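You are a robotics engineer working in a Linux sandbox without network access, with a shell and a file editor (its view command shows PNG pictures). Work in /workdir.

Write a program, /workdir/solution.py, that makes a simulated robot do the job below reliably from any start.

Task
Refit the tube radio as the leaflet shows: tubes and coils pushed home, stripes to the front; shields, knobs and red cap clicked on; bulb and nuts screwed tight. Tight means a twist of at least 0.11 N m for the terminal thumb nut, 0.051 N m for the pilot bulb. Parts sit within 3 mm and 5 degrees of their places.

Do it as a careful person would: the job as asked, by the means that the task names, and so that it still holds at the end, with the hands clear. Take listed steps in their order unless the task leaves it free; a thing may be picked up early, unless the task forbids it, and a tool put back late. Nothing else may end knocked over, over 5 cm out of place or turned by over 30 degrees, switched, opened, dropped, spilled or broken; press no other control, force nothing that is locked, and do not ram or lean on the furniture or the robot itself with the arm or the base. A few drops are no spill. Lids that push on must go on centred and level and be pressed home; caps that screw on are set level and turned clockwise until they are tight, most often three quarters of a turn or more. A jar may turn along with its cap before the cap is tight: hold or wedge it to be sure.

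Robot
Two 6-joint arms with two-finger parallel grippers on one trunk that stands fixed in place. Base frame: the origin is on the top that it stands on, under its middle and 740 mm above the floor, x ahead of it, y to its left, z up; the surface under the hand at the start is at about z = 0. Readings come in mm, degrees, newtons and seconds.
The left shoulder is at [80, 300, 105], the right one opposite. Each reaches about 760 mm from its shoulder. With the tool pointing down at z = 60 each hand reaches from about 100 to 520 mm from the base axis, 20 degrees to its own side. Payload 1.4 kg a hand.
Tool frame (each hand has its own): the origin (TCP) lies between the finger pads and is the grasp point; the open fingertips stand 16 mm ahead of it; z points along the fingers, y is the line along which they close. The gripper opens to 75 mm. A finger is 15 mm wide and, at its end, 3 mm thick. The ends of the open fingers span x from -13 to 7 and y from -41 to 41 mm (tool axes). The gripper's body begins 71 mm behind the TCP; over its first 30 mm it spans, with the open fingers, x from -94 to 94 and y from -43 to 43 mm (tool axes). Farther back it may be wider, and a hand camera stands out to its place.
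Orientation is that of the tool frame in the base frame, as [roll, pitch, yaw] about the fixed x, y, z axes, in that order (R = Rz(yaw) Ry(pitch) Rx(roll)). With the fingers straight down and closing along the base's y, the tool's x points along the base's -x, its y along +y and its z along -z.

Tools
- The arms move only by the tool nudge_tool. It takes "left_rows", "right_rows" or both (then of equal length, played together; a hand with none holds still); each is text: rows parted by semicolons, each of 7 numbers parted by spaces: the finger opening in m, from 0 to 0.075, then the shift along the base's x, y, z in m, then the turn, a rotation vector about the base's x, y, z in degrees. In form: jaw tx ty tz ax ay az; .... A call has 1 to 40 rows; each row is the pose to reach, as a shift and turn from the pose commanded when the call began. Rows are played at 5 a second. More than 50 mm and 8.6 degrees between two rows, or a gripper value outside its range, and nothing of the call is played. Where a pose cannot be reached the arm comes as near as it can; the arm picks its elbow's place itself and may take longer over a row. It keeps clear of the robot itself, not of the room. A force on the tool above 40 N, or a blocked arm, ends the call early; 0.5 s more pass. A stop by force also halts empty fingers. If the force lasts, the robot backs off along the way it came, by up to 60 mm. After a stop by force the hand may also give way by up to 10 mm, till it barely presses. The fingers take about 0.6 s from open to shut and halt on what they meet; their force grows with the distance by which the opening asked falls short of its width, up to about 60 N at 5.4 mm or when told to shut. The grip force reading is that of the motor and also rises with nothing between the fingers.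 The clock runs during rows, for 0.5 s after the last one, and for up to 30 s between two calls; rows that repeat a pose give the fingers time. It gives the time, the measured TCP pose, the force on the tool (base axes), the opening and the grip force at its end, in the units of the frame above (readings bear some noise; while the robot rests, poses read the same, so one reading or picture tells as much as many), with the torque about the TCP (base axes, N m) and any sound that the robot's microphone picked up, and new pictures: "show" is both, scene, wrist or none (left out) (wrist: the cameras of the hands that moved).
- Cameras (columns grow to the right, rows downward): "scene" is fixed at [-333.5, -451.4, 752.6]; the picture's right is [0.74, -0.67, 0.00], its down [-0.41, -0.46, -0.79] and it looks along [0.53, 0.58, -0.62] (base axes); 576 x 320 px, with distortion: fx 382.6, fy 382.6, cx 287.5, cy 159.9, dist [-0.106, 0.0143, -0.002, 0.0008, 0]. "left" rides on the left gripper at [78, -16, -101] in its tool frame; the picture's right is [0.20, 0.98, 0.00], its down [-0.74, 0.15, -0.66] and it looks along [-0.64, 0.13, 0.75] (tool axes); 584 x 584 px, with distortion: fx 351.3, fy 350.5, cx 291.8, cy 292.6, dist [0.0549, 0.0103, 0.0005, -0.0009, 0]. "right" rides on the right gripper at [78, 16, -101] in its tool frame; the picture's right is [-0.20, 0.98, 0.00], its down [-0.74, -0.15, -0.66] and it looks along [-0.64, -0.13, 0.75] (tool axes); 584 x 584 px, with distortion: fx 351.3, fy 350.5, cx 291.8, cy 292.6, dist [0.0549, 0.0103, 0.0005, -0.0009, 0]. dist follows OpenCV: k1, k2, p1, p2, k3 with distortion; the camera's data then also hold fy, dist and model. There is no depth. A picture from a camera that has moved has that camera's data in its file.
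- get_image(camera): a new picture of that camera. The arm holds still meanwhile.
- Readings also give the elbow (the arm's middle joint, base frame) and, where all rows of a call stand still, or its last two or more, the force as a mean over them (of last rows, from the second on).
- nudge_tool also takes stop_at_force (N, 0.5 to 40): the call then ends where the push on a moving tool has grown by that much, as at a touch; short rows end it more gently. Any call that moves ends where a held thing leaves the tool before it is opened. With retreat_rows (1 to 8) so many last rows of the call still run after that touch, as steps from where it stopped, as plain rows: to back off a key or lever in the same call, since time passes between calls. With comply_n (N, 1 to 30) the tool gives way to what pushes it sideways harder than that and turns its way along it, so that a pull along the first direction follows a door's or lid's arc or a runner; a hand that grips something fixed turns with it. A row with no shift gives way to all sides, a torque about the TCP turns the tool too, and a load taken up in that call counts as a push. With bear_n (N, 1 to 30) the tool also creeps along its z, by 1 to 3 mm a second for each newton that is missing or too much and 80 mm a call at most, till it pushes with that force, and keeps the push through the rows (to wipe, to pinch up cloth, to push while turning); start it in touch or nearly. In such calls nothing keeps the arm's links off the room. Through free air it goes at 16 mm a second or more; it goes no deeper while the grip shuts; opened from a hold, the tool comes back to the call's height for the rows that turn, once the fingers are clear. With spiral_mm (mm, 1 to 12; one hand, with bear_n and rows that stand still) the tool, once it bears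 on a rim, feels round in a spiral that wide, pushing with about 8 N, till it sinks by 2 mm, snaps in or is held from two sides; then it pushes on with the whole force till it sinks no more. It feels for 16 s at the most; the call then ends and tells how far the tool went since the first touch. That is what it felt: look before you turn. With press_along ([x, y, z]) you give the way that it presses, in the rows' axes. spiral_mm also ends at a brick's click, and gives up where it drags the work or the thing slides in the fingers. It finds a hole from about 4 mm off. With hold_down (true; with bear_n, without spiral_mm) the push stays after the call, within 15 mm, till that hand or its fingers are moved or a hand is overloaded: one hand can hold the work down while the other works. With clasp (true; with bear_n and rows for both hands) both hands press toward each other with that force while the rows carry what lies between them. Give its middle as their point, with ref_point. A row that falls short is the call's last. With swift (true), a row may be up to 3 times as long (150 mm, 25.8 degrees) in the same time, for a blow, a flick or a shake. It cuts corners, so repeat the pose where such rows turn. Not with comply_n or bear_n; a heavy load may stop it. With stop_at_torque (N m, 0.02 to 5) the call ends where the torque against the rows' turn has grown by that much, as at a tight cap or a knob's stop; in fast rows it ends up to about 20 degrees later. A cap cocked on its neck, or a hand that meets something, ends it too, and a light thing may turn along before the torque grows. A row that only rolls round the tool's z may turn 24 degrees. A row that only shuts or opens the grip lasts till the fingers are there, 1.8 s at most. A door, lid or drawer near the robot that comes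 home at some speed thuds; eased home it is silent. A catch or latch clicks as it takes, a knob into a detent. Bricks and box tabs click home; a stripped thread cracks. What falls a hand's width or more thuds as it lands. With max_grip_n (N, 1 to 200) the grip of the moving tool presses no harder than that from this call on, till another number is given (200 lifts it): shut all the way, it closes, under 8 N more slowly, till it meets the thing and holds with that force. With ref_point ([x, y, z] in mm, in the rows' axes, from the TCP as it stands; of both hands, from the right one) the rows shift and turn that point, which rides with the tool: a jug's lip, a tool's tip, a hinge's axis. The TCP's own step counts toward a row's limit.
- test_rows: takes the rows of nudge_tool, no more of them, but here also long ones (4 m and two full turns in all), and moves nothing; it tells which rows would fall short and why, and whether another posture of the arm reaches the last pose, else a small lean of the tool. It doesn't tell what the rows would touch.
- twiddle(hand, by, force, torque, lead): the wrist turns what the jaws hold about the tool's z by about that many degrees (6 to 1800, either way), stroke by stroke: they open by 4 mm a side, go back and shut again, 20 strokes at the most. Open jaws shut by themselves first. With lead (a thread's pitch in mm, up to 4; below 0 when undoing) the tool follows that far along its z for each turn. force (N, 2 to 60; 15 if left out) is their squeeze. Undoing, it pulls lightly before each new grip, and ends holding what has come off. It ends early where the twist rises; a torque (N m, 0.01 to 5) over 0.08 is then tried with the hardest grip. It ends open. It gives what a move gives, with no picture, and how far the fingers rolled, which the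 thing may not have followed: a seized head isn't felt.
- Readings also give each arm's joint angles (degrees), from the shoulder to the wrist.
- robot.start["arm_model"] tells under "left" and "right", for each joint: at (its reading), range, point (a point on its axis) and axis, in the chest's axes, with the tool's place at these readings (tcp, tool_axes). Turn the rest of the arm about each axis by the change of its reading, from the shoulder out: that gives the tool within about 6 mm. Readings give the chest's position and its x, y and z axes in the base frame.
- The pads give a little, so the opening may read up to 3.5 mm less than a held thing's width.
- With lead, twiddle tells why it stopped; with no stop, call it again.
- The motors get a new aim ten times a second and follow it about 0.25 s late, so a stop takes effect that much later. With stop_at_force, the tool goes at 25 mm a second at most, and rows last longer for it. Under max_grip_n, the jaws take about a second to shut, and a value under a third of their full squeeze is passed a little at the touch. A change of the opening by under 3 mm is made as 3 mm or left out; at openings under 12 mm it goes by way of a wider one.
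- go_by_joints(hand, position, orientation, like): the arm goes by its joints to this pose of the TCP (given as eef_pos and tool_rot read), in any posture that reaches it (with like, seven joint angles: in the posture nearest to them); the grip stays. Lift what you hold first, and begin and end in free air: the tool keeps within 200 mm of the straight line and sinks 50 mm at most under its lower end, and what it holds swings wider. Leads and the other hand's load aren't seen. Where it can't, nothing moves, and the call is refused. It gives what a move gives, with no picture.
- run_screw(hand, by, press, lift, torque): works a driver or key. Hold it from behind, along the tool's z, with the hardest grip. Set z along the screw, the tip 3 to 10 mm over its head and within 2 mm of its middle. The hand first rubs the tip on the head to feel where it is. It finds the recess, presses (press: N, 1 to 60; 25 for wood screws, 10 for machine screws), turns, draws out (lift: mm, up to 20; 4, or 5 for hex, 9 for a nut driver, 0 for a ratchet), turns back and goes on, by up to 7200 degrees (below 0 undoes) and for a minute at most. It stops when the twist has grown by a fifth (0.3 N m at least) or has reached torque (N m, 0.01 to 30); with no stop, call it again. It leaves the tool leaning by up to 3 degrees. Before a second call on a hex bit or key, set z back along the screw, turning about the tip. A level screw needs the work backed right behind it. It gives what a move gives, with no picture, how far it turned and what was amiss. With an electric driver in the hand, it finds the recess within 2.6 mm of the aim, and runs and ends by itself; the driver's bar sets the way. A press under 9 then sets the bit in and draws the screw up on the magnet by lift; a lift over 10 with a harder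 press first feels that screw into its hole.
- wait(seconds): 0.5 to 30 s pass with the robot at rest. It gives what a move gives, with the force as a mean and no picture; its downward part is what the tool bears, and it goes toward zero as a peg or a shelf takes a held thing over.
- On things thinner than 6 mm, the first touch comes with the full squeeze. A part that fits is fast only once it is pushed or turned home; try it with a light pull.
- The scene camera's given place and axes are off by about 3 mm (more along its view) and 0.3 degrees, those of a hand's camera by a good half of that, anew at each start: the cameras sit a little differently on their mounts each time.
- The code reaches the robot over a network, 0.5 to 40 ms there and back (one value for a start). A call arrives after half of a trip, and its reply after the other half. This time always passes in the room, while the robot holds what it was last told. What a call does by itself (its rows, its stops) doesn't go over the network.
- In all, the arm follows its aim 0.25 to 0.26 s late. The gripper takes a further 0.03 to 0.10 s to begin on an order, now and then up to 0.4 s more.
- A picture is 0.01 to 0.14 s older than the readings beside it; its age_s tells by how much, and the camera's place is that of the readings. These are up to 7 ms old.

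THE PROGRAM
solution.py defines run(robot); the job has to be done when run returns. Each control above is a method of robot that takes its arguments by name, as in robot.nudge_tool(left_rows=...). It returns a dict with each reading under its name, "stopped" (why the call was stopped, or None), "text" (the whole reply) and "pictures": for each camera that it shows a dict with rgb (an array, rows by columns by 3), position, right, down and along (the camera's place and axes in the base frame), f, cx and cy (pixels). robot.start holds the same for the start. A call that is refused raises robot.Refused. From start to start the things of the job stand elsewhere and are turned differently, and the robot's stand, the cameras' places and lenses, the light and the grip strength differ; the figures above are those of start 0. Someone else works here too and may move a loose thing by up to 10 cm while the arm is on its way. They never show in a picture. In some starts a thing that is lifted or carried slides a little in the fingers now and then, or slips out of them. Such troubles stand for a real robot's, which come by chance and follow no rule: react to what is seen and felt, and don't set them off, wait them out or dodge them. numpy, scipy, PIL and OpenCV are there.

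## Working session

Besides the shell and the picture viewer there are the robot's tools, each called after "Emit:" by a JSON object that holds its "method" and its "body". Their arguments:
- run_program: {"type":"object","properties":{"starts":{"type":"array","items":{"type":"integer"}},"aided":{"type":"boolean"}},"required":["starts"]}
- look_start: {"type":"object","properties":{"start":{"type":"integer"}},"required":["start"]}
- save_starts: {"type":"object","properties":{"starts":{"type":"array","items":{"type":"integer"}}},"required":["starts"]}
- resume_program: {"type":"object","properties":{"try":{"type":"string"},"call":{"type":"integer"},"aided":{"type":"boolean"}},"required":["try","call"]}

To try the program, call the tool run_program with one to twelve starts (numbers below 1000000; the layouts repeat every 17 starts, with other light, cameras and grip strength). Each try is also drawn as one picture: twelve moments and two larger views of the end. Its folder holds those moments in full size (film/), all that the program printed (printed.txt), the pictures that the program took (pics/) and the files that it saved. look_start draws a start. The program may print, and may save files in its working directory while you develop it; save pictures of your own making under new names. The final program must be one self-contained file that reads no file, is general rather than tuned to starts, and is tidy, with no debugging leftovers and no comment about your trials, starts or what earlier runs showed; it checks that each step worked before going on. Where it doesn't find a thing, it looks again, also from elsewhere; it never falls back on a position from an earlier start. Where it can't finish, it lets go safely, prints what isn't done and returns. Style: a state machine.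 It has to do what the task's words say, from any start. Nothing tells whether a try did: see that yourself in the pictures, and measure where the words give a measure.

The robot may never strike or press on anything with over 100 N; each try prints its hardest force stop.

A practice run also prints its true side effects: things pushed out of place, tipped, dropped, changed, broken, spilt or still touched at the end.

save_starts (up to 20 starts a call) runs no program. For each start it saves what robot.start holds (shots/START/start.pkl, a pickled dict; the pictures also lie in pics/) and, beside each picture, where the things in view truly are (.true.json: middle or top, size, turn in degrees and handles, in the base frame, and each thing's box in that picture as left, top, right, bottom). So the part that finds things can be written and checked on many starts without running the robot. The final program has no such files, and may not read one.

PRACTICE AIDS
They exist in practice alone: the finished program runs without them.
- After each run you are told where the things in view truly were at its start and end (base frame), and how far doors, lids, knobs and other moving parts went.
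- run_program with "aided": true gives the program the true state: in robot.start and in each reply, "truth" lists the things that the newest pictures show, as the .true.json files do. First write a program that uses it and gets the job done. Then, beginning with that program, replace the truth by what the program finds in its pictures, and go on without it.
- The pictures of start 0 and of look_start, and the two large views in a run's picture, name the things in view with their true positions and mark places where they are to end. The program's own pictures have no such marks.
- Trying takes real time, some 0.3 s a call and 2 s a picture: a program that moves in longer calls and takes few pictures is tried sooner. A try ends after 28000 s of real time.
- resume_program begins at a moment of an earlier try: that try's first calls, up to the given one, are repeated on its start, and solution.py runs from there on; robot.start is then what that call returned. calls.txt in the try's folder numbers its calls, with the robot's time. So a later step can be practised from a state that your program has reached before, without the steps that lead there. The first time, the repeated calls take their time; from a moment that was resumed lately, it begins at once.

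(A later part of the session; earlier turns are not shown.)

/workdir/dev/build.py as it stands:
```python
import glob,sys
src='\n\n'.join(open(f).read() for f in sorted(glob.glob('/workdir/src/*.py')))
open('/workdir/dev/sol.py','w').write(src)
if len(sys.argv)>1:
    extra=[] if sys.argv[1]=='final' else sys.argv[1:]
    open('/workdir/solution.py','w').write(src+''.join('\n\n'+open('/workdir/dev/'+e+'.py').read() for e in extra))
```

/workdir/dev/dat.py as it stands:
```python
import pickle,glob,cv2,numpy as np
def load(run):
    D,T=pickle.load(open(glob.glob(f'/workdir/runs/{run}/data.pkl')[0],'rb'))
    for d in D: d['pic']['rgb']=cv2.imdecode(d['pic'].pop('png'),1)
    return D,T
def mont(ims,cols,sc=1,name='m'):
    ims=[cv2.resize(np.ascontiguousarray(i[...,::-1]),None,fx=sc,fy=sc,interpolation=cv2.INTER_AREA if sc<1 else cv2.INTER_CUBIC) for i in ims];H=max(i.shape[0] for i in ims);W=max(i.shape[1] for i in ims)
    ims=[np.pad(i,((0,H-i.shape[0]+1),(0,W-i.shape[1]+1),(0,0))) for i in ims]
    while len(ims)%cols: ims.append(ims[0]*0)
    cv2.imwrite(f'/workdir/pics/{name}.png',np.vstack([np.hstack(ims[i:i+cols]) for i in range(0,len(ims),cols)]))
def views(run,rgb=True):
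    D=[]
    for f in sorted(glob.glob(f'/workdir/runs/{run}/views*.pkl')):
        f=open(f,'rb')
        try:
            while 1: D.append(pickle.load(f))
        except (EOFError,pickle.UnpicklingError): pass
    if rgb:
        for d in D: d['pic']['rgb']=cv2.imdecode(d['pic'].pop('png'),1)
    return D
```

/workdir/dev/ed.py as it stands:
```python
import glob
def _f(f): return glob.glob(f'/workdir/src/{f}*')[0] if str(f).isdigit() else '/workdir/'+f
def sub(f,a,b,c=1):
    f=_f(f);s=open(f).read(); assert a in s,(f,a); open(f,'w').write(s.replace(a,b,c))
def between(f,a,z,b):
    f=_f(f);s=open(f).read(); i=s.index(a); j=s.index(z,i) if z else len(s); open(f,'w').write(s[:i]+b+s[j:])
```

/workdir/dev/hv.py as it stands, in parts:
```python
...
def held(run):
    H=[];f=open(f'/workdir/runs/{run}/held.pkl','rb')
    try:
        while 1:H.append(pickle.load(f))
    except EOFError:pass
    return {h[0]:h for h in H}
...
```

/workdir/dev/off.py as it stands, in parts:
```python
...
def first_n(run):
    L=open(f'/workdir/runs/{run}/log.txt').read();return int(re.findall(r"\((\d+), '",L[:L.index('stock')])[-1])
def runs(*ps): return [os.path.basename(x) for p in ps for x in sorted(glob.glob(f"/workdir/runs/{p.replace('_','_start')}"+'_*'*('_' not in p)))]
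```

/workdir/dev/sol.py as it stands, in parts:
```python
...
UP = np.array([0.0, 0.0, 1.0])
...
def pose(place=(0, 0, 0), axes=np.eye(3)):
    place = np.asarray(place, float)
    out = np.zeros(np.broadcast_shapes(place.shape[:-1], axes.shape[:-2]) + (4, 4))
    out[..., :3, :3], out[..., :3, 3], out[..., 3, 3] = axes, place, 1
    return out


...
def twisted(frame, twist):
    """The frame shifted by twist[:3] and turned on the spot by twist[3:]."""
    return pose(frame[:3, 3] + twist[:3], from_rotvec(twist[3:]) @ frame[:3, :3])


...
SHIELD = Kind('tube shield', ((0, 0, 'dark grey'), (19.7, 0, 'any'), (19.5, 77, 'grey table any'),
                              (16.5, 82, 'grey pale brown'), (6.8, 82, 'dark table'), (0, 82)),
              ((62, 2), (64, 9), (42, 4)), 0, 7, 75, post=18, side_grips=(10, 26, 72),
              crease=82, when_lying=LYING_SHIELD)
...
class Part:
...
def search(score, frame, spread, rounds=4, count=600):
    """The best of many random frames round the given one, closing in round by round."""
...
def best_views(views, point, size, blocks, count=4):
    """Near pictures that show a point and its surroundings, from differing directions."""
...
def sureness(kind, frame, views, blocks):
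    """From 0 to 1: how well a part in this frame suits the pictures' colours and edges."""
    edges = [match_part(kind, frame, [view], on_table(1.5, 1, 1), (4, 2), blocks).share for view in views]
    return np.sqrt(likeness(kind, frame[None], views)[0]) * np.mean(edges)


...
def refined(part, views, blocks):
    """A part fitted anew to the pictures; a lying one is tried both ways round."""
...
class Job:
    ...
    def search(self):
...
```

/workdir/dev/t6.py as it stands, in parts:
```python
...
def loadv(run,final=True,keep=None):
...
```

```bash
cd /workdir/runs/033_start95; sed -n 575,760p log.txt | grep -v "push\|look\|plate" | cut -c1-170
```

```text
  line [31.8 -21.2 -3.7] trim [10. -10. -5.] 1921
  touched [0. 0. 0.]
  meas 213 [0.7 0. -0.1 -0. 0.4 0.] 0.32/57 T[-17.2 1.8 20.8] y95/-21 t113/9 
  line [27.5 -21.2 -3.1] trim [10. -10. -5.] 1939
  feel 4 2 [-27. 22.8 12.6]
  touched [0. 0. 0.]
  meas 214 [-0.8 0.1 0. -0. -0.4 -0.] 0.36/63 T[-18.4 1.8 19.9] y96/-20 t114/8 
  line [26.9 -21.6 -3.4] trim [10. -10. -5.] 1973
  feel 3 6 [-26.8 23. 12.3]
  touched [0. 0. 0.]
  meas 215 [0.3 -0.1 0.3 0.1 -0.1 -0.1] 0.34/60 T[-17.2 1.1 19.1] y96/-20 t117/8 
  line [26. -17.2 -3.2] trim [10. -10. -5.] 2004
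  feel 6 4 [-26.4 21.1 12.2]
  touched [0. 0. 0.]
TROUBLE insert tube shield Trouble('the tube shield does not go into its place')
 RECOVER  2027.5 real 2825 cpu 121
  meas 216 [-0.5 0.4 -0.3 -0.2 -0. 0.1] 0.36/63 T[-5.7 17.3 15.5] y27/-90 t126/0 
  line [-0.3 0.2 -1.3] trim [-1. -1.2 3.] 2040
 CHOOSE s31 2044.6 real 2847 cpu 122
 INSPECT  2044.6 real 2847 cpu 122
  stock +tubshi41 -tubshi56 missing []
  insp 219 0.56 (0.41, '[0.5 0.6 0.]', 'T[-0.9 -0.5 0.3] y-125/-36 t90/90')
 PLAN s32 2069.5 real 2866 cpu 125
MOVE tube shield 2070 cost 8.2 left pitch -60 [132.9 -23.5 19.7] -> [80. 520. 0.] False wider 0 cpu 1.8
 PICK  2069.5 real 2870 cpu 127
  refit 220 [2.4 -0.6 -0.2 -0. -0. 1.2] 0.51 False T[-2.6 -0.4 0.5] y-125/-35 t90/90
  refit 221 [-0.5 -0.1 -0.1 0. 0. -0.2] 0.51 False T[-2.2 -0.1 0.5] y-125/-35 t90/90
  close [-0.3 -0. 0.4 0.2 0.2 -0.1] 38.9 trim [0.3 0.5 -1.9]
  meas 222 [-0.6 -0.2 -0.1 0.1 0.7 0.1] 0.74/119 T[-1. 0.2 -0.3] y-87/-11 t90/89 
 SET_DOWN  2086.2 real 2883 cpu 127
  meas 223 [0.3 -0.1 0.2 0. 0.2 0.1] 0.84/135 T[-1.6 0.2 -0.6] y-41/50 t0/0 
  line [0.2 0.2 0.] trim [1.2 -0.7 -0.3] 2106
 INSPECT  2110.7 real 2908 cpu 128
  stock +tubshi47![79. 519. 41.] -tubshi41![80. 520. 41.] missing []
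  insp 225 0.41 (0.47, '[-0.8 -1.4 0.]', 'T[-1.2 1.4 0.] y-41/-90 t0/0')
 PLAN s33 2118.3 real 2915 cpu 129
MOVE tube shield 2118 cost 0.5 left pitch 18 [79.2 518.6 41.] -> [320. 182. 50.] True wider 0 cpu 0.2
 PICK  2118.3 real 2916 cpu 129
  refit 226 [-1.4 0.9 -0.1 0. 0. 0.] 0.49 False T[0.2 0.4 0.1] y-41/-90 t0/0
  refit 227 [1.2 0.5 -0. 0. 0. 0.] 0.53 False T[-1. -0.1 0.1] y-41/-90 t0/0
  close [-1.2 0. 1. -0.1 -0.2 -0.2] 38.5 trim [1.1 -0.7 -0.6]
  meas 228 [-0.3 -0.2 0.4 0.2 -0.7 -0.1] 0.70/121 T[-0.1 -0.2 0.6] y-41/-90 t0/1 
 INSERT  2139.5 real 2932 cpu 130
  meas 229 [0. 0. -0. -0. 0.1 0.] 0.77/134 T[0.5 -0.8 -0.5] y-81/-130 t1/0 
  line [0.4 0.5 -0.6] trim [0.3 -1. 1.1] 2154
  meas 230 [0.1 0. -0. 0. 0.1 -0.] 0.81/140 T[-0.3 -0.1 -0.8] y-81/-130 t1/0 
  line [0. 0.3 -0.5] trim [0.1 -1.5 -0.4] 2161
 FASTEN  2163.9 real 2964 cpu 131
  heard snap
 CHECK  2177.1 real 2990 cpu 131
  gauge 231 0.1 T[0. 0. 0.] y-80/-90 t0/0
DONE 13 tube shield 2178 True T[0. 0. 0.] y-80/-90 t0/0
 CHOOSE s34 2177.9 real 2992 cpu 131
 INSPECT  2177.9 real 2992 cpu 131
  stock +tubshi49![252. -202. 20.] -tubshi27![242. -181. 41.] missing []
  insp 233 0.27 (0.49, '[9.6 -20.8 -21.7]', 'T[-0.8 1.9 0.3] y20/-160 t90/90')
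 PLAN s35 2191.9 real 3003 cpu 133
MOVE tube shield 2192 cost 6.1 right pitch 54 [251.8 -201.9 19.7] -> [320. 42. 50.] True wider 0 cpu 0.2
 PICK  2191.9 real 3004 cpu 133
  refit 234 [4.4 2.4 -0.1 -0. 0. -6.3] 0.29 False T[-1. 0.8 0.4] y20/-166 t90/90
  refit 235 [0.5 -0.4 -0.1 0. 0. -0.3] 0.29 False T[-1.2 1.3 0.4] y20/-167 t90/90
  close [-0.5 0. -0.2 0.2 0.1 0.1] 38.1 trim [-0.9 -0.9 -0.4]
  meas 236 [0.7 0.9 1.3 -0.4 -0.8 0.5] 0.53/66 T[-0.9 1.9 0.2] y12/-166 t89/89 
 INSERT  2206.7 real 3019 cpu 134
  meas 237 [0.1 -0.1 -0. 0. 0.1 -0.] 0.77/97 T[-0.8 0.5 -0.1] y106/-90 t178/0 
  line [-0.3 0.4 2.5] trim [0. 0. 0.] 2216
  meas 238 [5. -1.2 -10.8 0.5 8.4 -0.8] 0.78/81 T[-0.2 -0.5 2.9] y104/-91 t174/4 SLIP
  line [-20.5 -7.6 -61.4] trim [-10. -10. -5.] 2232
TROUBLE insert tube shield Trouble('the tube shield does not go into its place')
 RECOVER  2246.6 real 3118 cpu 135
  meas 239 [-0.4 -0.9 -0.1 0.2 -0.1 -0.4] 0.34/41 T[0.2 -0.1 5.8] y9/-149 t73/89 
  line [-0.1 0.5 0.4] trim [-0.7 -0.6 0.4] 2258
 CHOOSE s36 2263.1 real 3138 cpu 135
 INSPECT  2263.1 real 3138 cpu 135
  stock +tubshi45![253. -206. 20.] -tubshi49![253. -201. 19.] missing []
  insp 242 0.49 (0.45, '[0.5 -5.2 0.3]', 'T[-0. -0.5 0.3] y12/12 t90/90')
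 PLAN s37 2275.7 real 3151 cpu 138
MOVE tube shield 2285 cost 8.5 left pitch -60 [253. -206.5 19.7] -> [460. 580. 0.] False wider 0 cpu 2.2
 PICK  2284.6 real 3157 cpu 140
  refit 243 [0.4 -0.5 0.2 -0. 0. -0.2] 0.64 False T[-0.6 -0. 0.1] y12/12 t90/90
  refit 244 [-0. 0.7 -0. -0. -0. 0.] 0.56 False T[-0.5 -0.8 0.1] y12/12 t90/90
  close [0.9 0. -0.4 0.1 0.2 -0.1] 38.5 trim [-1.1 -0.9 -2.4]
  meas 245 [0.1 -0.1 0.3 0. 0.8 0.1] 0.80/126 T[1.2 0.1 -0.6] y11/15 t89/88 
 SET_DOWN  2301.3 real 3171 cpu 141
  meas 246 [0.1 0.1 -0. -0. 0.1 -0.] 0.82/131 T[-1.3 0.2 -0.9] y-11/10 t0/1 
  line [-0.2 0.6 -0.5] trim [-0.3 0.9 -2.] 2316
 INSPECT  2320.6 real 3192 cpu 142
  stock +tubshi44![458. 581. 41.] -tubshi45![460. 580. 41.] missing []
  insp 248 0.45 (0.44, '[-1.9 1.3 0.]', 'T[-0.1 0.7 0.] y-10/-90 t0/0')
 PLAN s38 2329.0 real 3200 cpu 143
MOVE tube shield 2329 cost 1.0 left pitch 24 [458.1 581.3 41.] -> [320. 42. 50.] True wider 0 cpu 0.2
 PICK  2329.0 real 3201 cpu 143
  refit 249 [-0.3 -0.4 0.1 0. 0. 0.] 0.42 False T[0.3 1.1 -0.1] y-10/-90 t0/0
  refit 250 [0.7 0.2 0.1 0. 0. 0.] 0.35 False T[-0.4 0.9 -0.1] y-10/-90 t0/0
  close [-0.7 -0. 1.1 -0. -0.4 -0.1] 38.5 trim [1.6 -1.1 2.8]
  meas 251 [0.5 -0.3 0.2 0.3 0.1 -0.1] 0.74/130 T[-0.4 0.8 -0.1] y-10/-90 t0/0 
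 INSERT  2345.2 real 3215 cpu 144
  meas 252 [-0.4 0.1 0.2 -0. -0.4 0.] 0.93/165 T[0.9 -0.6 0.2] y-149/131 t1/0 
  line [0.7 0.5 0.3] trim [-0.6 -2.1 1.6] 2357
  meas 253 [-0.1 0. 0.1 -0. -0.1 0.] 0.89/158 T[0.3 -0.8 0.] y-150/130 t1/0 
  line [-0.2 0.3 -0.9] trim [0.3 -0.8 0.1] 2366
 FASTEN  2368.8 real 3245 cpu 144
  heard snap
 CHECK  2383.9 real 3279 cpu 145
  gauge 254 0.2 T[0. 0. 0.] y-149/-90 t0/0
DONE 14 tube shield 2385 True T[0. 0. 0.] y-149/-90 t0/0
 CHOOSE s39 2384.6 real 3280 cpu 145
 INSPECT  2384.6 real 3280 cpu 145
  stock +rectub62 -rectub63 missing []
  insp 256 0.63 (0.62, '[1. 0.5 0.]', 'T[-1.2 -0. 0.] y-56/-90 t0/0')
  stripe 256 True T[-1.2 -0. 0.] y-56/-52 t0/0
 PLAN s40 2394.8 real 3287 cpu 146
MOVE rectifier tube 2395 cost 1.3 left pitch 18 [351.2 506. 63.] -> [388. 87. 50.] True wider 0 cpu 0.1
 PICK  2394.8 real 3288 cpu 146
  refit 257 [-0.8 0.1 -0.1 0. 0. 2.1] 0.66 True T[-0.4 -0.1 0.1] y-56/-50 t0/0
  refit 258 [0.2 -1.5 -0.1 0. 0. -5.7] 0.63 True T[-0.5 1.3 0.1] y-56/-56 t0/0
  close [1.1 0. 1. 1.7 -0. 5.3] 45.9 trim [0. 0. 0.]
  meas 259 [-2. -0.3 0.4 0.4 -1.6 -0.1] 0.76/145 T[0.1 -0. 0.5] y-56/-56 t1/1 
 INSERT  2409.7 real 3301 cpu 146
  meas 260 [0.3 -0. -0.1 0. 0.2 -0.] 0.73/138 T[0.5 -0.6 0.5] y-90/-90 t2/0 
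```

```bash
cd /workdir/runs/033_start95; sed -n 505,572p log.txt | grep -v "push\|plate" | cut -c1-170; cd ../../dev; cat hv.py vw.py | cut -c1-250; python hv.py 033_95:197,198,199,200,201,202,203,204,217,218,219,222,232,233,234,235,236,237
```

```text
 PLAN s29 1703.3 real 2108 cpu 112
MOVE tube shield 1703 cost 8.9 right pitch -60 [316.4 -158.5 19.7] -> [240. -180. 0.] False wider 0 cpu 2.0
 PICK  1703.3 real 2112 cpu 114
  refit 198 [0.4 -2.7 -0.3 0. -0. -0.6] 0.26 False T[-1.4 4.3 0.6] y-153/-154 t90/90
  refit 199 [0.8 -0. 0. 0. 0. 0.6] 0.25 False T[-2.6 4.1 0.6] y-153/-153 t90/90
  close [0.4 -0. -0.5 0.1 0.3 -0.] 38.9 trim [-1.1 -1.1 -1.1]
  meas 200 [-0.2 -0.7 -0.2 0.4 -0. 0.6] 0.44/65 T[-2.1 4.9 0.6] y-154/99 t90/90 
 SET_DOWN  1720.8 real 2126 cpu 115
  meas 201 [0. 0. 0.1 -0. 0.1 -0.] 0.64/95 T[-0.6 0.2 -5.8] y49/-10 t179/0 
  line [-0.1 0.3 -0.] trim [-1.5 -0.6 0.] 1735
 INSPECT  1740.2 real 2148 cpu 115
   look [240. -180. 41.] (202, 'right', '[-29.5 -163.9 128.]')
   look [240. -180. 41.] (203, 'right', '[-15.9 -56.5 201.1]')
  stock +tubshi27![243. -175. 41.] -tubshi33![240. -180. 41.] missing []
  insp 203 0.33 (0.27, '[2.7 4.8 0.]', '')
 PLAN s30 1750.0 real 2157 cpu 117
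MOVE tube shield 1756 cost 1.3 left pitch 24 [242.7 -175.2 41.] -> [320. 182. 50.] True wider 0 cpu 0.2
 PICK  1755.6 real 2161 cpu 117
  refit 204 [0.1 -5.2 0.3 0. 0. 0.] 0.24 False 
  refit 205 [-0.6 -0.7 0.1 0. 0. 0.] 0.29 False 
  close [-0.1 -0. 0.6 -0.1 -0.3 -0.1] 38.9 trim [1. 0.2 1.6]
  meas 206 [-1.3 1.2 0.5 -0.6 -1.5 0.2] 0.49/86 T[-0.2 2.4 -0.1] y48/-90 t180/1 
 INSERT  1781.4 real 2181 cpu 118
  meas 207 [-0.3 -0. 1.1 0. -1.3 -0.] 0.56/99 T[-2.1 -0.4 0.5] y118/-20 t178/1 
  line [0.4 0.7 1.1] trim [0. 0. 0.] 1790
  meas 208 [2.5 -1.5 -1.8 0.9 3.5 -0.4] 0.35/59 T[-14.8 3.2 10.] y103/-19 t146/9 
  line [-57.7 4.6 -43.4] trim [-10. 10. -5.] 1805
  touched [0. 0. 0.]
  meas 209 [-1.4 -1. 0.6 0.6 -1.3 -0.2] 0.35/62 T[-19. 1.6 18.5] y96/-20 t117/1 
  line [26.5 -19. -3.5] trim [10. -10. -5.] 1831
  feel 2 1 [-26.2 19.9 13.5]
  touched [0. 0. 0.]
  meas 210 [1.1 0.3 -0.5 -0.2 1. 0.1] 0.30/53 T[-17. 0.8 20.6] y95/-20 t112/9 
  line [27.3 -20.8 -3.1] trim [10. -10. -5.] 1860
  feel 3 3 [-26.7 22.2 12.6]
  touched [0. 0. 0.]
  meas 211 [-0.6 -0.1 0.1 0.1 -0.4 -0.] 0.31/54 T[-18.2 1.2 20.2] y95/-20 t113/8 
  line [26.9 -20.9 -3.3] trim [10. -10. -5.] 1891
  feel 2 5 [-26.7 22.1 12.7]
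from t6 import *
def held(run):
    H=[];f=open(f'/workdir/runs/{run}/held.pkl','rb')
    try:
        while 1:H.append(pickle.load(f))
    except EOFError:pass
    return {h[0]:h for h in H}
if __name__=='__main__':
  ims=[]
  for a in sys.argv[1:]:
    r,ns=a.split(':');run=r.replace('_','_start');ns=[int(n) for n in ns.split(',')];H=held(run)
    for v in loadv(run,False,lambda i,d:i in ns):
        _,name,F=H[v.number]
        for dr in (1,0)[:1+(v.number==ns[0])][::-1]:
            im=crop(v,K[name],F,300,draw=dr,zoom=1.15);cv2.putText(im,f'{r} {v.number}',(2,12),0,.45,(255,255,0));ims.append(im)
  mont(ims,5,name='hv')
from dat import *
import sys
ims=[]
for a in sys.argv[1:]:
    r,ns=a.split(':');D=views(r.replace('_','_start'),False)
    for n in ns.split(','):
        d=D[int(n)];im=np.ascontiguousarray(cv2.imdecode(d['pic']['png'],1));cv2.putText(im,f'{r} {n}',(4,20),0,.7,(255,255,0),2);ims.append(im);print(r,n,d['hand'],d['joints'].round(),d['tag'])
mont(ims,4 if len(ims)>3 else len(ims),.62 if len(ims)>3 else .8,name='vw')Traceback (most recent call last):
  File "/workdir/dev/hv.py", line 13, in <module>
    _,name,F=H[v.number]
             ~^^^^^^^^^^
KeyError: 202
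```

View /workdir/dev/pics/hv.png

```text
The path /workdir/dev/pics/hv.png does not exist. Please provide a valid path.
```

```bash
cd /workdir/runs/033_start95; sed -n 494,505p log.txt | cut -c1-170; cd ../../dev; cat t6.py | cut -c1-260 | head -40; python vw.py 033_95:195,196,197,198,199,200,201,203,217,218,219,232,233,234,235,236; grep -n "def mont" -A6 *.py | head -12 | cut -c1-220
```

```text
   push 1 [0.7 -1.2 -0.7 -0.2 -0.1] [-1. -0.4 0.6] snap
 CHECK  1682.1 real 2089 cpu 111
  gauge 194 0.5 T[0. 0. 0.] y-90/-90 t0/0
DONE 12 slim tube 1683 True T[0. 0. 0.] y-90/-90 t0/0
 CHOOSE s28 1682.9 real 2091 cpu 111
 INSPECT  1682.9 real 2091 cpu 111
   look [283. -202.1 19.7] (195, 'left', '[77.5 80. 129.5]')
   look [283. -202.1 19.7] (196, 'right', '[61.1 -27.4 199.4]')
   look [283. -202.1 19.7] (197, 'right', '[-119.6 -13.7 118.8]')
  stock +tubshi33![316. -158. 20.] -tubshi59 missing []
  insp 197 0.59 (0.33, '[33.4 43.6 0.]', 'T[-1.4 1.5 0.3] y-153/-153 t90/90')
 PLAN s29 1703.3 real 2108 cpu 112
from sol import *
from dat import *
import os,time,sys
np.set_printoptions(precision=1,suppress=True,linewidth=190)
def loadv(run,final=True,keep=None):
    D=views(run,False);M={}
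    V=[]
    for i,d in enumerate(D):
        if keep and not keep(i,d): continue
        h=d['hand'];last=[x for x in D if x['hand']==h][-1];m=Calibration(h,d['mount']);m.values=(last if final else d)['values']
        d['pic']['rgb']=cv2.imdecode(d['pic'].pop('png'),1)
        v=View(d['pic'],m,d['joints'],d['width'],last['gains']);v.tag=d['tag'];v.truth=d['truth'];v.gains=last['gains'];v.number=i;v.clock=d['clock'];V.append(v)
    return V
def mosaic(V,step=2.5,x=(-250,800),y=(-1100,1100),z=0):
    X,Y=np.mgrid[x[1]:x[0]:-step,y[1]:y[0]:-step];P=np.dstack([X,Y,X*0+z]);out=np.zeros(X.shape+(3,),np.uint8);best=np.full(X.shape,1e9)
    for v in V:
        p=v.project(P);d=length(P-v.eye)/v.eye[2];ok=(v.classes_at(p)>0)&(d<best)
        out[ok]=np.clip(cv2.remap(v.rgb,np.float32(p),None,1)*v.gains,0,255)[ok];best[ok]=d[ok]
    return out
LAY=pickle.load(open('/workdir/dev/LAY.pkl','rb'))
def world(run):
    C=pickle.load(open(f'/workdir/runs/{run}/cal.pkl','rb'))[0];T=LAY[int(run.split('start')[1])%17];c=[t['centre'] for t in T if t['name']=='radio chassis'][0]
    return C,T,C@inverse(pose((c[0]+2,c[1],50)))
def poly(im,v,P,col=(0,255,255),closed=True): cv2.polylines(im,[np.int32(v.project(P)*16)],closed,col,1,cv2.LINE_AA,4)
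K={k.name:k for k,_ in STEPS};K['terminal thumb nut']=NUT;K['red bulb cap']=CAP
RUNS=['014_start18','014_start19','014_start22','014_start25','015_start40','015_start44','015_start46','015_start47','015_start48','015_start49','015_start50']
def tframes(t,W):
    k=K[t['name']];c=np.array(t['centre'])
    if t['tilt']<45: return [W@pose((c[0],c[1],t['foot_top_z'][0]+k.pins),rot(2,t['yaw']+90))]
    return [W@pose((c[0],c[1],0),rot(2,t['yaw']+a))@k.rests[1] for a in ((90,270) if k.pins else (180,))]
def eye(F,v): return placed(inverse(F),v.eye)
def cont(k): return lambda F,v:k.contour(eye(F,v))
def seeing(V,k,F,far=420,blocks=()):
    P=placed(F,np.concatenate([ring(k.radius,z,np.arange(0,360,60)) for z in (2,k.height)]))
    return sorted([v for v in V if (v.classes_at(v.project(P))>0).all() and length(v.eye-F[:3,3])<far and in_sight(P,v.eye,blocks).all()],key=lambda v:length(v.eye-F[:3,3]))
def crop(v,k,F,size=220,draw=True,c=None,zoom=1.25):
    m=placed(F,k.middle);p=v.project(m);s=size/(np.hypot(k.radius*2,k.height)*zoom*351/((m-v.eye)@v.camera[:3,2]))
    A=np.array([[-s,0,size/2+s*p[0]],[0,-s,size/2+s*p[1]]]);im=cv2.warpAffine((255*(v.rgb*v.gains/255).clip(0,1)**.8).astype(np.uint8),A,(size,size),flags=cv2.INTER_CUBIC)
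    if draw:
        for q in v.project(placed(F,(c or cont(k))(F,v)[0]))@A[:,:2].T+A[:,2]: cv2.circle(im,tuple(np.int32(q*16).tolist()),10,(0,255,255),-1,cv2.LINE_AA,4)
033_95 195 left [ -66.   35.  -17.  -43.  -12. -108.] inspect
033_95 196 right [-16.  13.  21. -13.  30. -66.] inspect
033_95 197 right [ 17. -21.  44. -48.   5. -14.] inspect
033_95 198 right [ 15.   7.  20. -23.  32. 102.] pick
033_95 199 right [ 14.  10.  28. -33.  32. 102.] pick
033_95 200 right [ 14.   8.  20. -23.  32. 102.] pick
033_95 201 right [-20. -15.  60. -34.  61. -75.] set_down
033_95 203 right [ 54.  -7.  23. -14.  -8.  49.] inspect
033_95 217 right [ 71. -24.  50. -62.   6. -17.] inspect
033_95 218 right [ 65.  15.  12. -27.  16. -10.] inspect
033_95 219 left [-67.  13.  11. -33. -26. -48.] inspect
033_95 232 left [-80.  34. -27. -26.  28.  83.] inspect
033_95 233 right [  6. -19.  32. -21.  18. -47.] inspect
033_95 234 right [-13.   6.  36. -23.  32. -54.] pick
033_95 235 right [-15.   8.  46. -38.  34. -58.] pick
033_95 236 right [-15.   2.  41. -26.  34. -58.] pick
dat.py:6:def mont(ims,cols,sc=1,name='m'):
dat.py-7-    ims=[cv2.resize(np.ascontiguousarray(i[...,::-1]),None,fx=sc,fy=sc,interpolation=cv2.INTER_AREA if sc<1 else cv2.INTER_CUBIC) for i in ims];H=max(i.shape[0] for i in ims);W=max(i.shape[1] for i in ims)
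dat.py-8-    ims=[np.pad(i,((0,H-i.shape[0]+1),(0,W-i.shape[1]+1),(0,0))) for i in ims]
dat.py-9-    while len(ims)%cols: ims.append(ims[0]*0)
dat.py-10-    cv2.imwrite(f'/workdir/pics/{name}.png',np.vstack([np.hstack(ims[i:i+cols]) for i in range(0,len(ims),cols)]))
dat.py-11-def views(run,rgb=True):
dat.py-12-    D=[]
```

View /workdir/pics/vw.png

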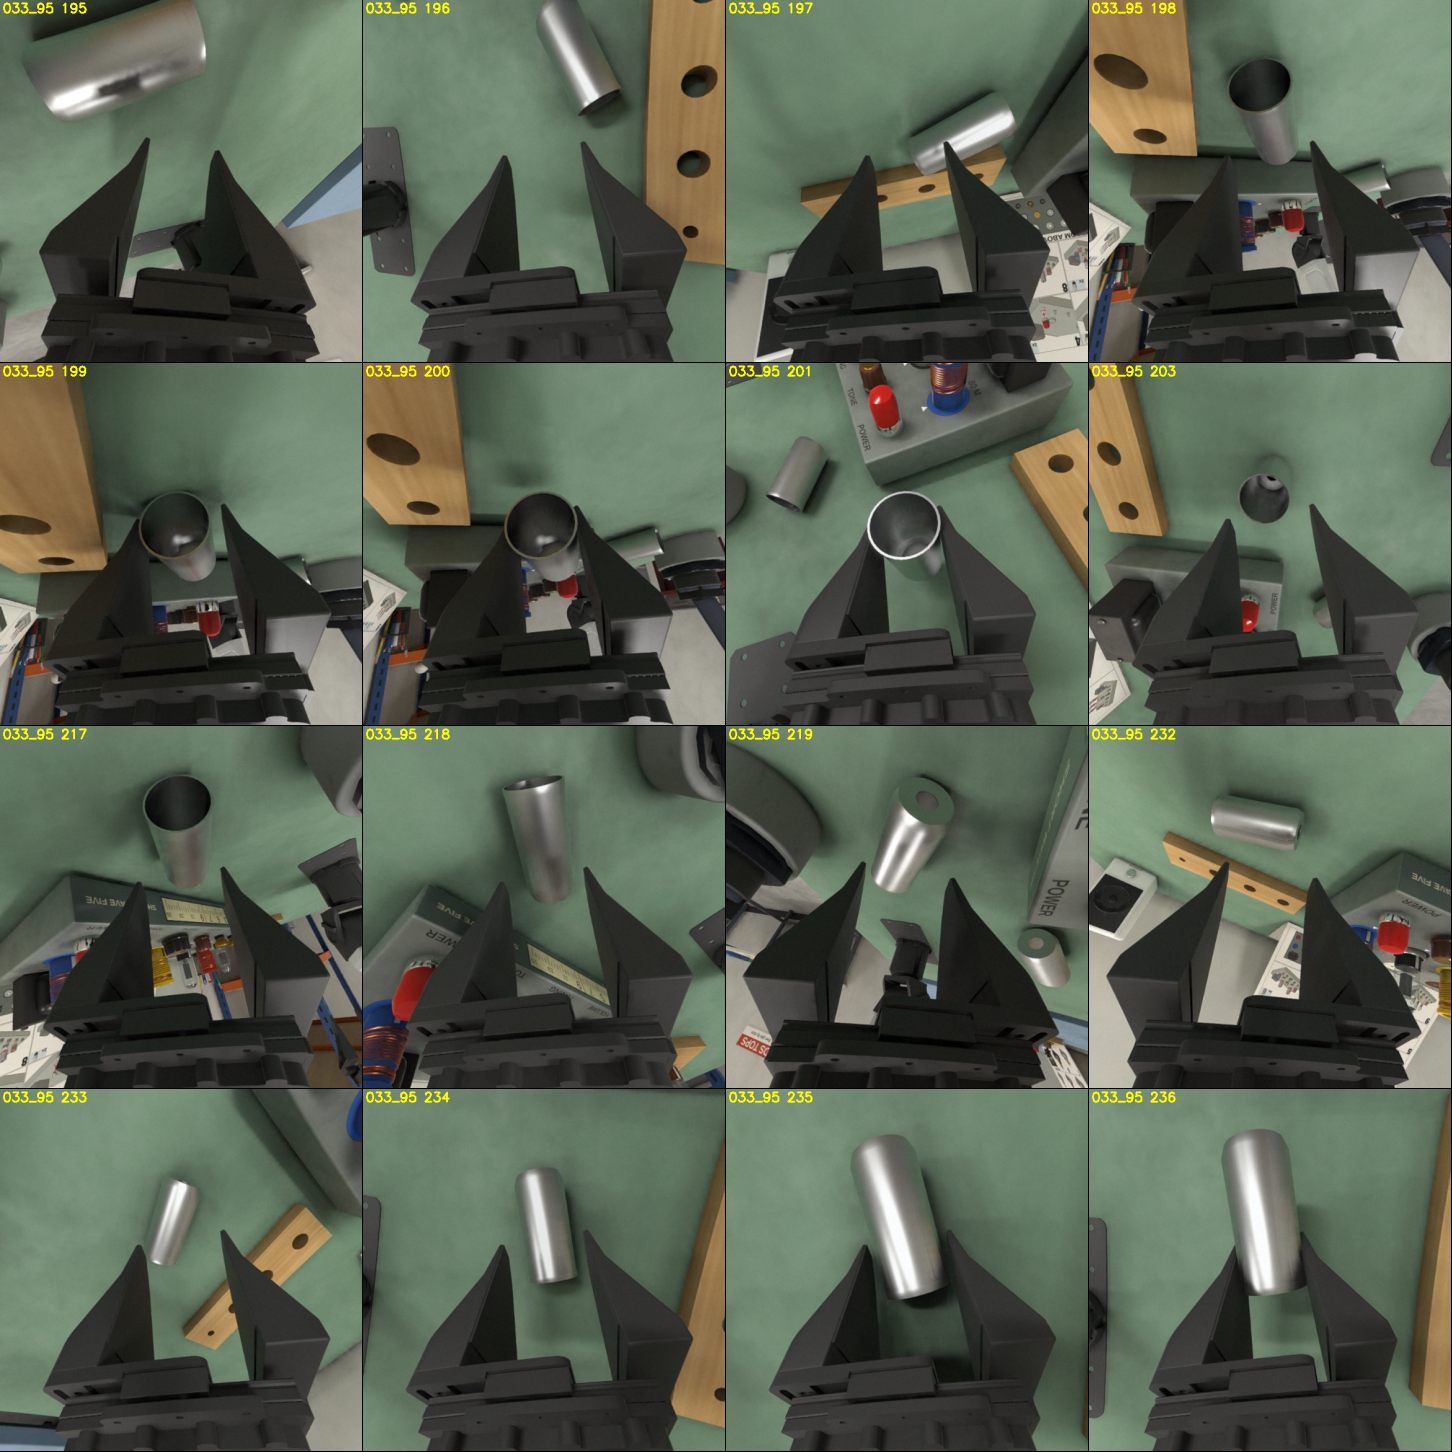

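```bash
cd /workdir/dev; export OMP_NUM_THREADS=1 OPENBLAS_NUM_THREADS=1; python - <<'E'
from ed import *
between(44,'def refined(','        found = closer_fit','''def refined(part, views, blocks):
    """A part fitted anew to the pictures; a lying one or a shield is tried both ways round."""
    kind, seeing = part.kind, best_views(views, part.middle, part.kind.radius, blocks)
    axis = UP if part.lying else np.array([1, 0, 0])
    for turn in (0, 180)[:bool(seeing) * (1 + (part.lying or kind is SHIELD))]:
        start = twisted(part.frame @ pose(kind.middle), np.r_[0, 0, 0, turn * axis]) @ pose(-kind.middle)
''')
E
python build.py; cat > fl.py <<'E'
from off import *
from hv import held
for run in runs(*sys.argv[1:]):
    H=held(run);L=open(f'/workdir/runs/{run}/log.txt').read()
    ns=[int(n) for n in re.findall(r'PICK.*\n(?:  refused.*\n)*  refit (\d+)',L)];ns=[n for n in ns if H[n][1]=='tube shield']
    out=[]
    for v in loadv(run,False,lambda i,d:i in ns):
        p=Part(SHIELD,H[v.number][2],0);r=list(refined(p,[v],[]))
        out.append(f"{v.number}{'L' if p.lying else 'U'} {sureness(SHIELD,p.frame,[v],[]):.2f} "+'/'.join(f'{q.sureness:.2f}' for q in r))
    print(run,' | '.join(out),flush=True)
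E
python fl.py 026 028 033
```

```text
026_start55 222L 0.59 0.44/0.23 | 228U 0.58 0.41/0.17 | 234L 0.34 0.26/0.20
026_start60 193L 0.60 0.21/0.21 | 199U 0.54 0.40/0.14 | 209L 0.62 0.46/0.17 | 215U 0.56 0.42/0.10
026_start61 210L 0.57 0.43/0.18 | 216U 0.56 0.18/0.09 | 225L 0.53 0.40/0.22 | 235U 0.33 0.13/0.10 | 238U 0.49 0.37/0.12
026_start62 195L 0.52 0.15/0.23 | 206L 0.48 0.35/0.28 | 212U 0.34 0.10/0.09 | 217U 0.47 0.35/0.11
026_start63 212L 0.53 0.39/0.35 | 218U 0.33 0.11/0.16 | 235L 0.45 0.16/0.20 | 249U 0.56 0.42/0.13
026_start64 207L 0.62 0.47/0.24 | 213U 0.53 0.17/0.17 | 219L 0.29 0.22/0.26 | 226L 0.34 0.23/0.30
026_start65 
026_start66 217L 0.39 0.24/0.27 | 228L 0.38 0.17/0.19 | 234U 0.38 0.12/0.14 | 239U 0.49 0.37/0.10
026_start67 208L 0.62 0.47/0.30 | 219L 0.36 0.27/0.17 | 226U 0.41 0.20/0.10
026_start70 
028_start68 195L 0.57 0.43/0.25 | 201U 0.43 0.32/0.13 | 210L 0.44 0.34/0.20 | 216U 0.41 0.31/0.07
028_start69 226L 0.62 0.47/0.28 | 232U 0.47 0.35/0.09 | 241L 0.46 0.34/0.21 | 247U 0.41 0.31/0.08
028_start71 256L 0.31 0.24/0.21 | 263L 0.33 0.21/0.30 | 272L 0.35 0.31/0.21 | 279L 0.28 0.27/0.25
028_start73 202L 0.58 0.22/0.23 | 208U 0.52 0.39/0.08 | 217L 0.53 0.40/0.18 | 223U 0.53 0.40/0.08
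028_start74 193L 0.33 0.25/0.16 | 200L 0.28 0.12/0.30 | 266L 0.30 0.19/0.15 | 273L 0.27 0.19/0.28
028_start75 267L 0.32 0.23/0.21 | 274L 0.37 0.28/0.35 | 283L 0.40 0.30/0.22 | 289U 0.29 0.12/0.16
028_start76 207L 0.20 0.19/0.19 | 214U 0.42 0.17/0.17 | 299L 0.35 0.18/0.30 | 305L 0.36 0.27/0.25 | 311L 0.28 0.13/0.14 | 317L 0.36 0.27/0.19 | 323L 0.20 0.20/0.23 | 329L 0.27 0.23/0.27 | 335L 0.36 0.22/0.32 | 341L 0.27 0.19/0.19 | 347L 0.32 0.20/0.24
028_start82 
028_start84 
028_start87 230L 0.38 0.30/0.31 | 239L 0.58 0.43/0.20 | 245U 0.47 0.35/0.10 | 259L 0.38 0.25/0.19 | 265U 0.48 0.18/0.18
033_start100 219L 0.38 0.27/0.27 | 225U 0.49 0.37/0.12 | 234L 0.20 0.16/0.29
033_start101 201L 0.33 0.26/0.16 | 207U 0.38 0.15/0.08 | 228L 0.34 0.28/0.23 | 234U 0.43 0.11/0.13
033_start104 208L 0.45 0.28/0.26 | 214U 0.40 0.19/0.15 | 220L 0.34 0.25/0.28 | 227U 0.48 0.37/0.15
033_start86 200L 0.66 0.50/0.26 | 206U 0.55 0.41/0.12 | 215L 0.62 0.46/0.18 | 221U 0.59 0.44/0.17
033_start91 203L 0.31 0.25/0.16 | 210L 0.36 0.22/0.34 | 219L 0.44 0.33/0.32 | 225U 0.57 0.17/0.11
033_start92 
033_start93 194L 0.37 0.23/0.21 | 200U 0.42 0.14/0.16 | 206L 0.48 0.27/0.20 | 212U 0.50 0.36/0.10
033_start95 198L 0.26 0.19/0.37 | 204U 0.24 0.18/0.28 | 220L 0.51 0.39/0.23 | 226U 0.49 0.37/0.09 | 234L 0.29 0.23/0.21 | 243L 0.64 0.48/0.23 | 249U 0.42 0.33/0.05
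033_start97 199L 0.51 0.29/0.31 | 205U 0.34 0.14/0.16 | 292L 0.40 0.15/0.17 | 298U 0.58 0.44/0.08
033_start99 207L 0.49 0.22/0.22 | 213U 0.46 0.35/0.17 | 222L 0.40 0.28/0.24 | 228U 0.49 0.13/0.15
```

```bash
cd /workdir/dev; export OMP_NUM_THREADS=1 OPENBLAS_NUM_THREADS=1; cat > fl2.py <<'E'
from off import *
from hv import held
for run in runs(*sys.argv[1:]):
    H=held(run);L=open(f'/workdir/runs/{run}/log.txt').read();out=[]
    for blk in re.findall(r' INSPECT.*\n((?:  .*\n)*)',L):
        m=re.search(r'insp (\d+) \S+ (\S+)',blk)
        if not m or H[int(m[1])][1]!='tube shield' or m[2]=='None': continue
        ns=[int(n) for n in re.findall(r"\((\d+), '",blk)];V=loadv(run,False,lambda i,d:i in ns)
        p=Part(SHIELD,H[int(m[1])][2],0);r=list(refined(p,V,[]))
        out.append(f"{ns[-1]}{'L' if p.lying else 'U'}{len(ns)} {m[2][1:-1]} "+'/'.join(f'{q.sureness:.2f}' for q in r))
    print(run[:3],run[9:],' | '.join(out).replace('0.','.'),flush=True)
E
python fl2.py 026 028 033
```

```text
026 55 221L3 .41 .34/.27 | 233L3 .47 .45/.26
026 60 192L3 .48 .47/.19 | 198U2 .31 .57/.20 | 208L3 .46 .44/.25 | 214U2 .36 .55/.22
026 61 209L3 .44 .42/.24 | 215U2 .29 .47/.16 | 224L3 .38 .45/.25 | 234U2 .32 .51/.15 | 237U2 .33 .50/.19
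026 62 194L3 .42 .42/.30 | 205L3 .43 .44/.27 | 216U2 .29 .44/.13
026 63 211L3 .54 .54/.33 | 234L3 .44 .43/.33 | 248U2 .32 .51/.20
026 64 206L3 .43 .42/.28 | 218L3 .42 .36/.32 | 225L3 .51 .51/.23
026 65 
026 66 216L3 .46 .46/.20 | 227L3 .43 .44/.22 | 238U2 .32 .56/.16
026 67 207L3 .46 .46/.28 | 218L3 .48 .47/.27
026 70 
028 68 194L3 .41 .43/.16 | 200U2 .49 .49/.16 | 209L3 .38 .38/.23 | 215U2 .43 .43/.17
028 69 225L3 .48 .49/.32 | 231U2 .54 .54/.19 | 240L3 .42 .42/.19 | 246U2 .46 .46/.16
028 71 255L3 .44 .46/.26 | 262L3 .49 .48/.19 | 271L3 .47 .47/.26 | 278L3 .5 .49/.22
028 73 201L3 .61 .60/.34 | 207U2 .5 .50/.18 | 216L3 .41 .43/.26 | 222U2 .52 .51/.20
028 74 192L3 .38 .43/.23 | 199L3 .45 .44/.19 | 265L3 .41 .41/.21 | 272L3 .43 .43/.21
028 75 266L3 .44 .46/.25 | 273L3 .47 .44/.24 | 282L3 .41 .39/.30
028 76 206L3 .52 .52/.30
028 82 
028 84 
028 87 229L3 .49 .49/.28 | 238L3 .54 .51/.27 | 244U2 .53 .53/.23 | 258L3 .53 .54/.30
033 100 218L3 .43 .42/.23 | 224U2 .54 .54/.13 | 233L3 .42 .42/.20
033 101 200L3 .41 .41/.26 | 227L3 .39 .39/.26
033 104 207L3 .43 .42/.23 | 219L3 .51 .51/.28
033 86 199L3 .56 .56/.33 | 205U2 .57 .57/.18 | 214L3 .5 .49/.23 | 220U2 .56 .56/.23
033 91 202L3 .44 .44/.22 | 209L3 .44 .44/.30 | 218L3 .41 .40/.21
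033 92 
033 93 193L3 .47 .47/.25 | 205L3 .46 .44/.21 | 211U2 .5 .50/.14
033 95 197L3 .33 .29/.41 | 203U2 .27 .26/.31 | 219L3 .41 .41/.25 | 225U2 .47 .47/.14 | 233L2 .49 .49/.48 | 242L3 .45 .45/.27 | 248U2 .44 .44/.17
033 97 198L3 .49 .49/.35 | 291L3 .43 .43/.34 | 297U2 .56 .56/.21
033 99 206L3 .44 .43/.25 | 212U2 .51 .51/.13 | 221L3 .49 .49/.31
```

```bash
cd /workdir/runs; for r in 033_start97 033_start101; do echo $r; grep -E "stock|insp|^DONE|^MOVE|SEARCH" $r/log.txt | sed -n '1p;/DONE 12/,/DONE 14/p' | cut -c1-330; done
```

```text
033_start97
  stock +larkno84 +thunut82 +smakno77 +smakno73 +redcap72 +thunut72 +yelcoi71 +slitub70 +redcoi70 +slitub70 +rectub69 +pilbul69 +blucoi68 +powtub64 +tubshi60 +powtub60 +tubshi54![617. 684. 20.] missing []
DONE 12 slim tube 1819 True T[0. 0. 0.] y-90/-90 t0/0
  stock +tubshi49 -tubshi60 missing []
  insp 198 0.60 (0.49, '[0.6 -0.1 0.]', 'T[-1. 0.7 0.3] y-43/46 t90/90')
MOVE tube shield 1848 cost 10.8 right pitch 75 [554. -58.7 19.7] -> [344. 278. 50.] True wider 0 cpu 2.1
MOVE tube shield 1906 cost 0.2 left pitch 12 [344. 278. 92.8] -> [344. 278. 51.8] True wider 0 cpu 0.2
DONE 13 tube shield 1933 True T[0. 0. 0.] y-141/-90 t0/0
  stock -tubshi54![617. 684. 20.] missing ['tube shield']
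  insp 210 0.54 None
  stock missing ['tube shield']
 SEARCH  1953.9 real 2380 cpu 120
  stock missing ['tube shield']
  stock missing ['tube shield']
  stock missing ['tube shield']
  stock missing ['tube shield']
  stock missing ['tube shield']
  stock missing ['tube shield']
  stock missing ['tube shield']
  stock missing ['tube shield']
  stock missing ['tube shield']
  stock missing ['tube shield']
  stock missing ['tube shield']
  stock missing ['tube shield']
  stock +rectub71 +powtub62 +powtub61 +tubshi55![568. 654. 20.] -rectub69 -powtub64 -powtub60 missing []
  stock -tubshi55![568. 654. 20.] missing ['tube shield']
  insp 248 0.55 None
  stock missing ['tube shield']
 SEARCH  2140.6 real 2550 cpu 148
  stock missing ['tube shield']
  stock missing ['tube shield']
  stock missing ['tube shield']
  stock missing ['tube shield']
  stock missing ['tube shield']
  stock missing ['tube shield']
  stock missing ['tube shield']
  stock missing ['tube shield']
  stock missing ['tube shield']
  stock missing ['tube shield']
  stock missing ['tube shield']
  stock missing ['tube shield']
  stock +rectub76 +powtub66 +powtub62 +tubshi55![568. 646. 20.] +tubshi38 -rectub71 -powtub62 -powtub61 missing []
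  stock -tubshi55![568. 646. 20.] missing []
  insp 286 0.55 None
  stock missing []
 SEARCH  2321.6 real 2705 cpu 178
  stock +tubshi43 -tubshi38 missing []
  insp 291 0.38 (0.43, '[-1.7 -0.6 0.]', 'T[-0. 0.8 0.3] y2/92 t90/90')
MOVE tube shield 2338 cost 7.5 right pitch -60 [525. -167.8 19.7] -> [200. -80. 0.] False wider 0 cpu 1.7
  stock +tubshi56![199. -77. 41.] -tubshi43![200. -80. 41.] missing []
  insp 297 0.43 (0.56, '[-0.9 2.7 0.]', 'T[0.9 0.3 0.] y-70/-90 t0/0')
MOVE tube shield 2395 cost 0.5 left pitch 18 [199.1 -77.3 41.] -> [344. 138. 50.] True wider 0 cpu 0.2
DONE 14 tube shield 2444 True T[0. 0. 0.] y-101/-90 t0/0
033_start101
  stock +larkno76 +thunut74 +redcap74 +smakno73 +yelcoi72 +thunut71 +pilbul67 +powtub66 +blucoi65 +redcoi63 +powtub60 +tubshi57 +tubshi56![625. 683. 20.] +slitub55 +slitub51 +smakno51 +rectub47 +tubshi54![378. 899. 20.] +tubshi39 missing []
DONE 12 slim tube 1770 True T[1. 0. 0.] y-90/-90 t1/0
  stock +tubshi41 -tubshi57 missing []
  insp 200 0.57 (0.41, '[-0.5 0.5 0.]', 'T[-0.3 0.1 0.3] y172/-97 t90/90')
MOVE tube shield 1799 cost 9.7 left pitch 75 [214.3 22.9 19.7] -> [308. 338. 50.] True wider 0 cpu 2.2
MOVE tube shield 1849 cost 0.3 left pitch 12 [308. 338. 92.9] -> [308. 338. 51.9] True wider 0 cpu 0.1
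DONE 13 tube shield 1872 True T[0. 0. 0.] y163/-90 t0/0
  stock -tubshi56![625. 683. 20.] missing []
  insp 212 0.56 None
  stock +tubshi40![728. 544. 20.] missing []
 SEARCH  1892.2 real 2318 cpu 125
  stock -tubshi54![378. 899. 20.] missing []
  insp 217 0.54 None
  stock missing []
 SEARCH  1916.9 real 2336 cpu 127
  stock -tubshi40![728. 544. 20.] missing []
  insp 222 0.40 None
  stock missing []
 SEARCH  1935.7 real 2352 cpu 128
  stock +tubshi39 -tubshi39 missing []
  insp 227 0.39 (0.39, '[-1.1 -3.3 0.]', 'T[0.9 0.2 0.3] y158/-111 t90/90')
MOVE tube shield 1956 cost 7.6 right pitch 75 [53.1 127.8 19.7] -> [308. 198. 50.] True wider 0 cpu 0.2
MOVE tube shield 2032 cost 0.3 left pitch 12 [308. 198. 92.2] -> [308. 198. 51.2] True wider 0 cpu 0.1
DONE 14 tube shield 2054 True T[0. 0. 0.] y-169/-90 t0/0
```

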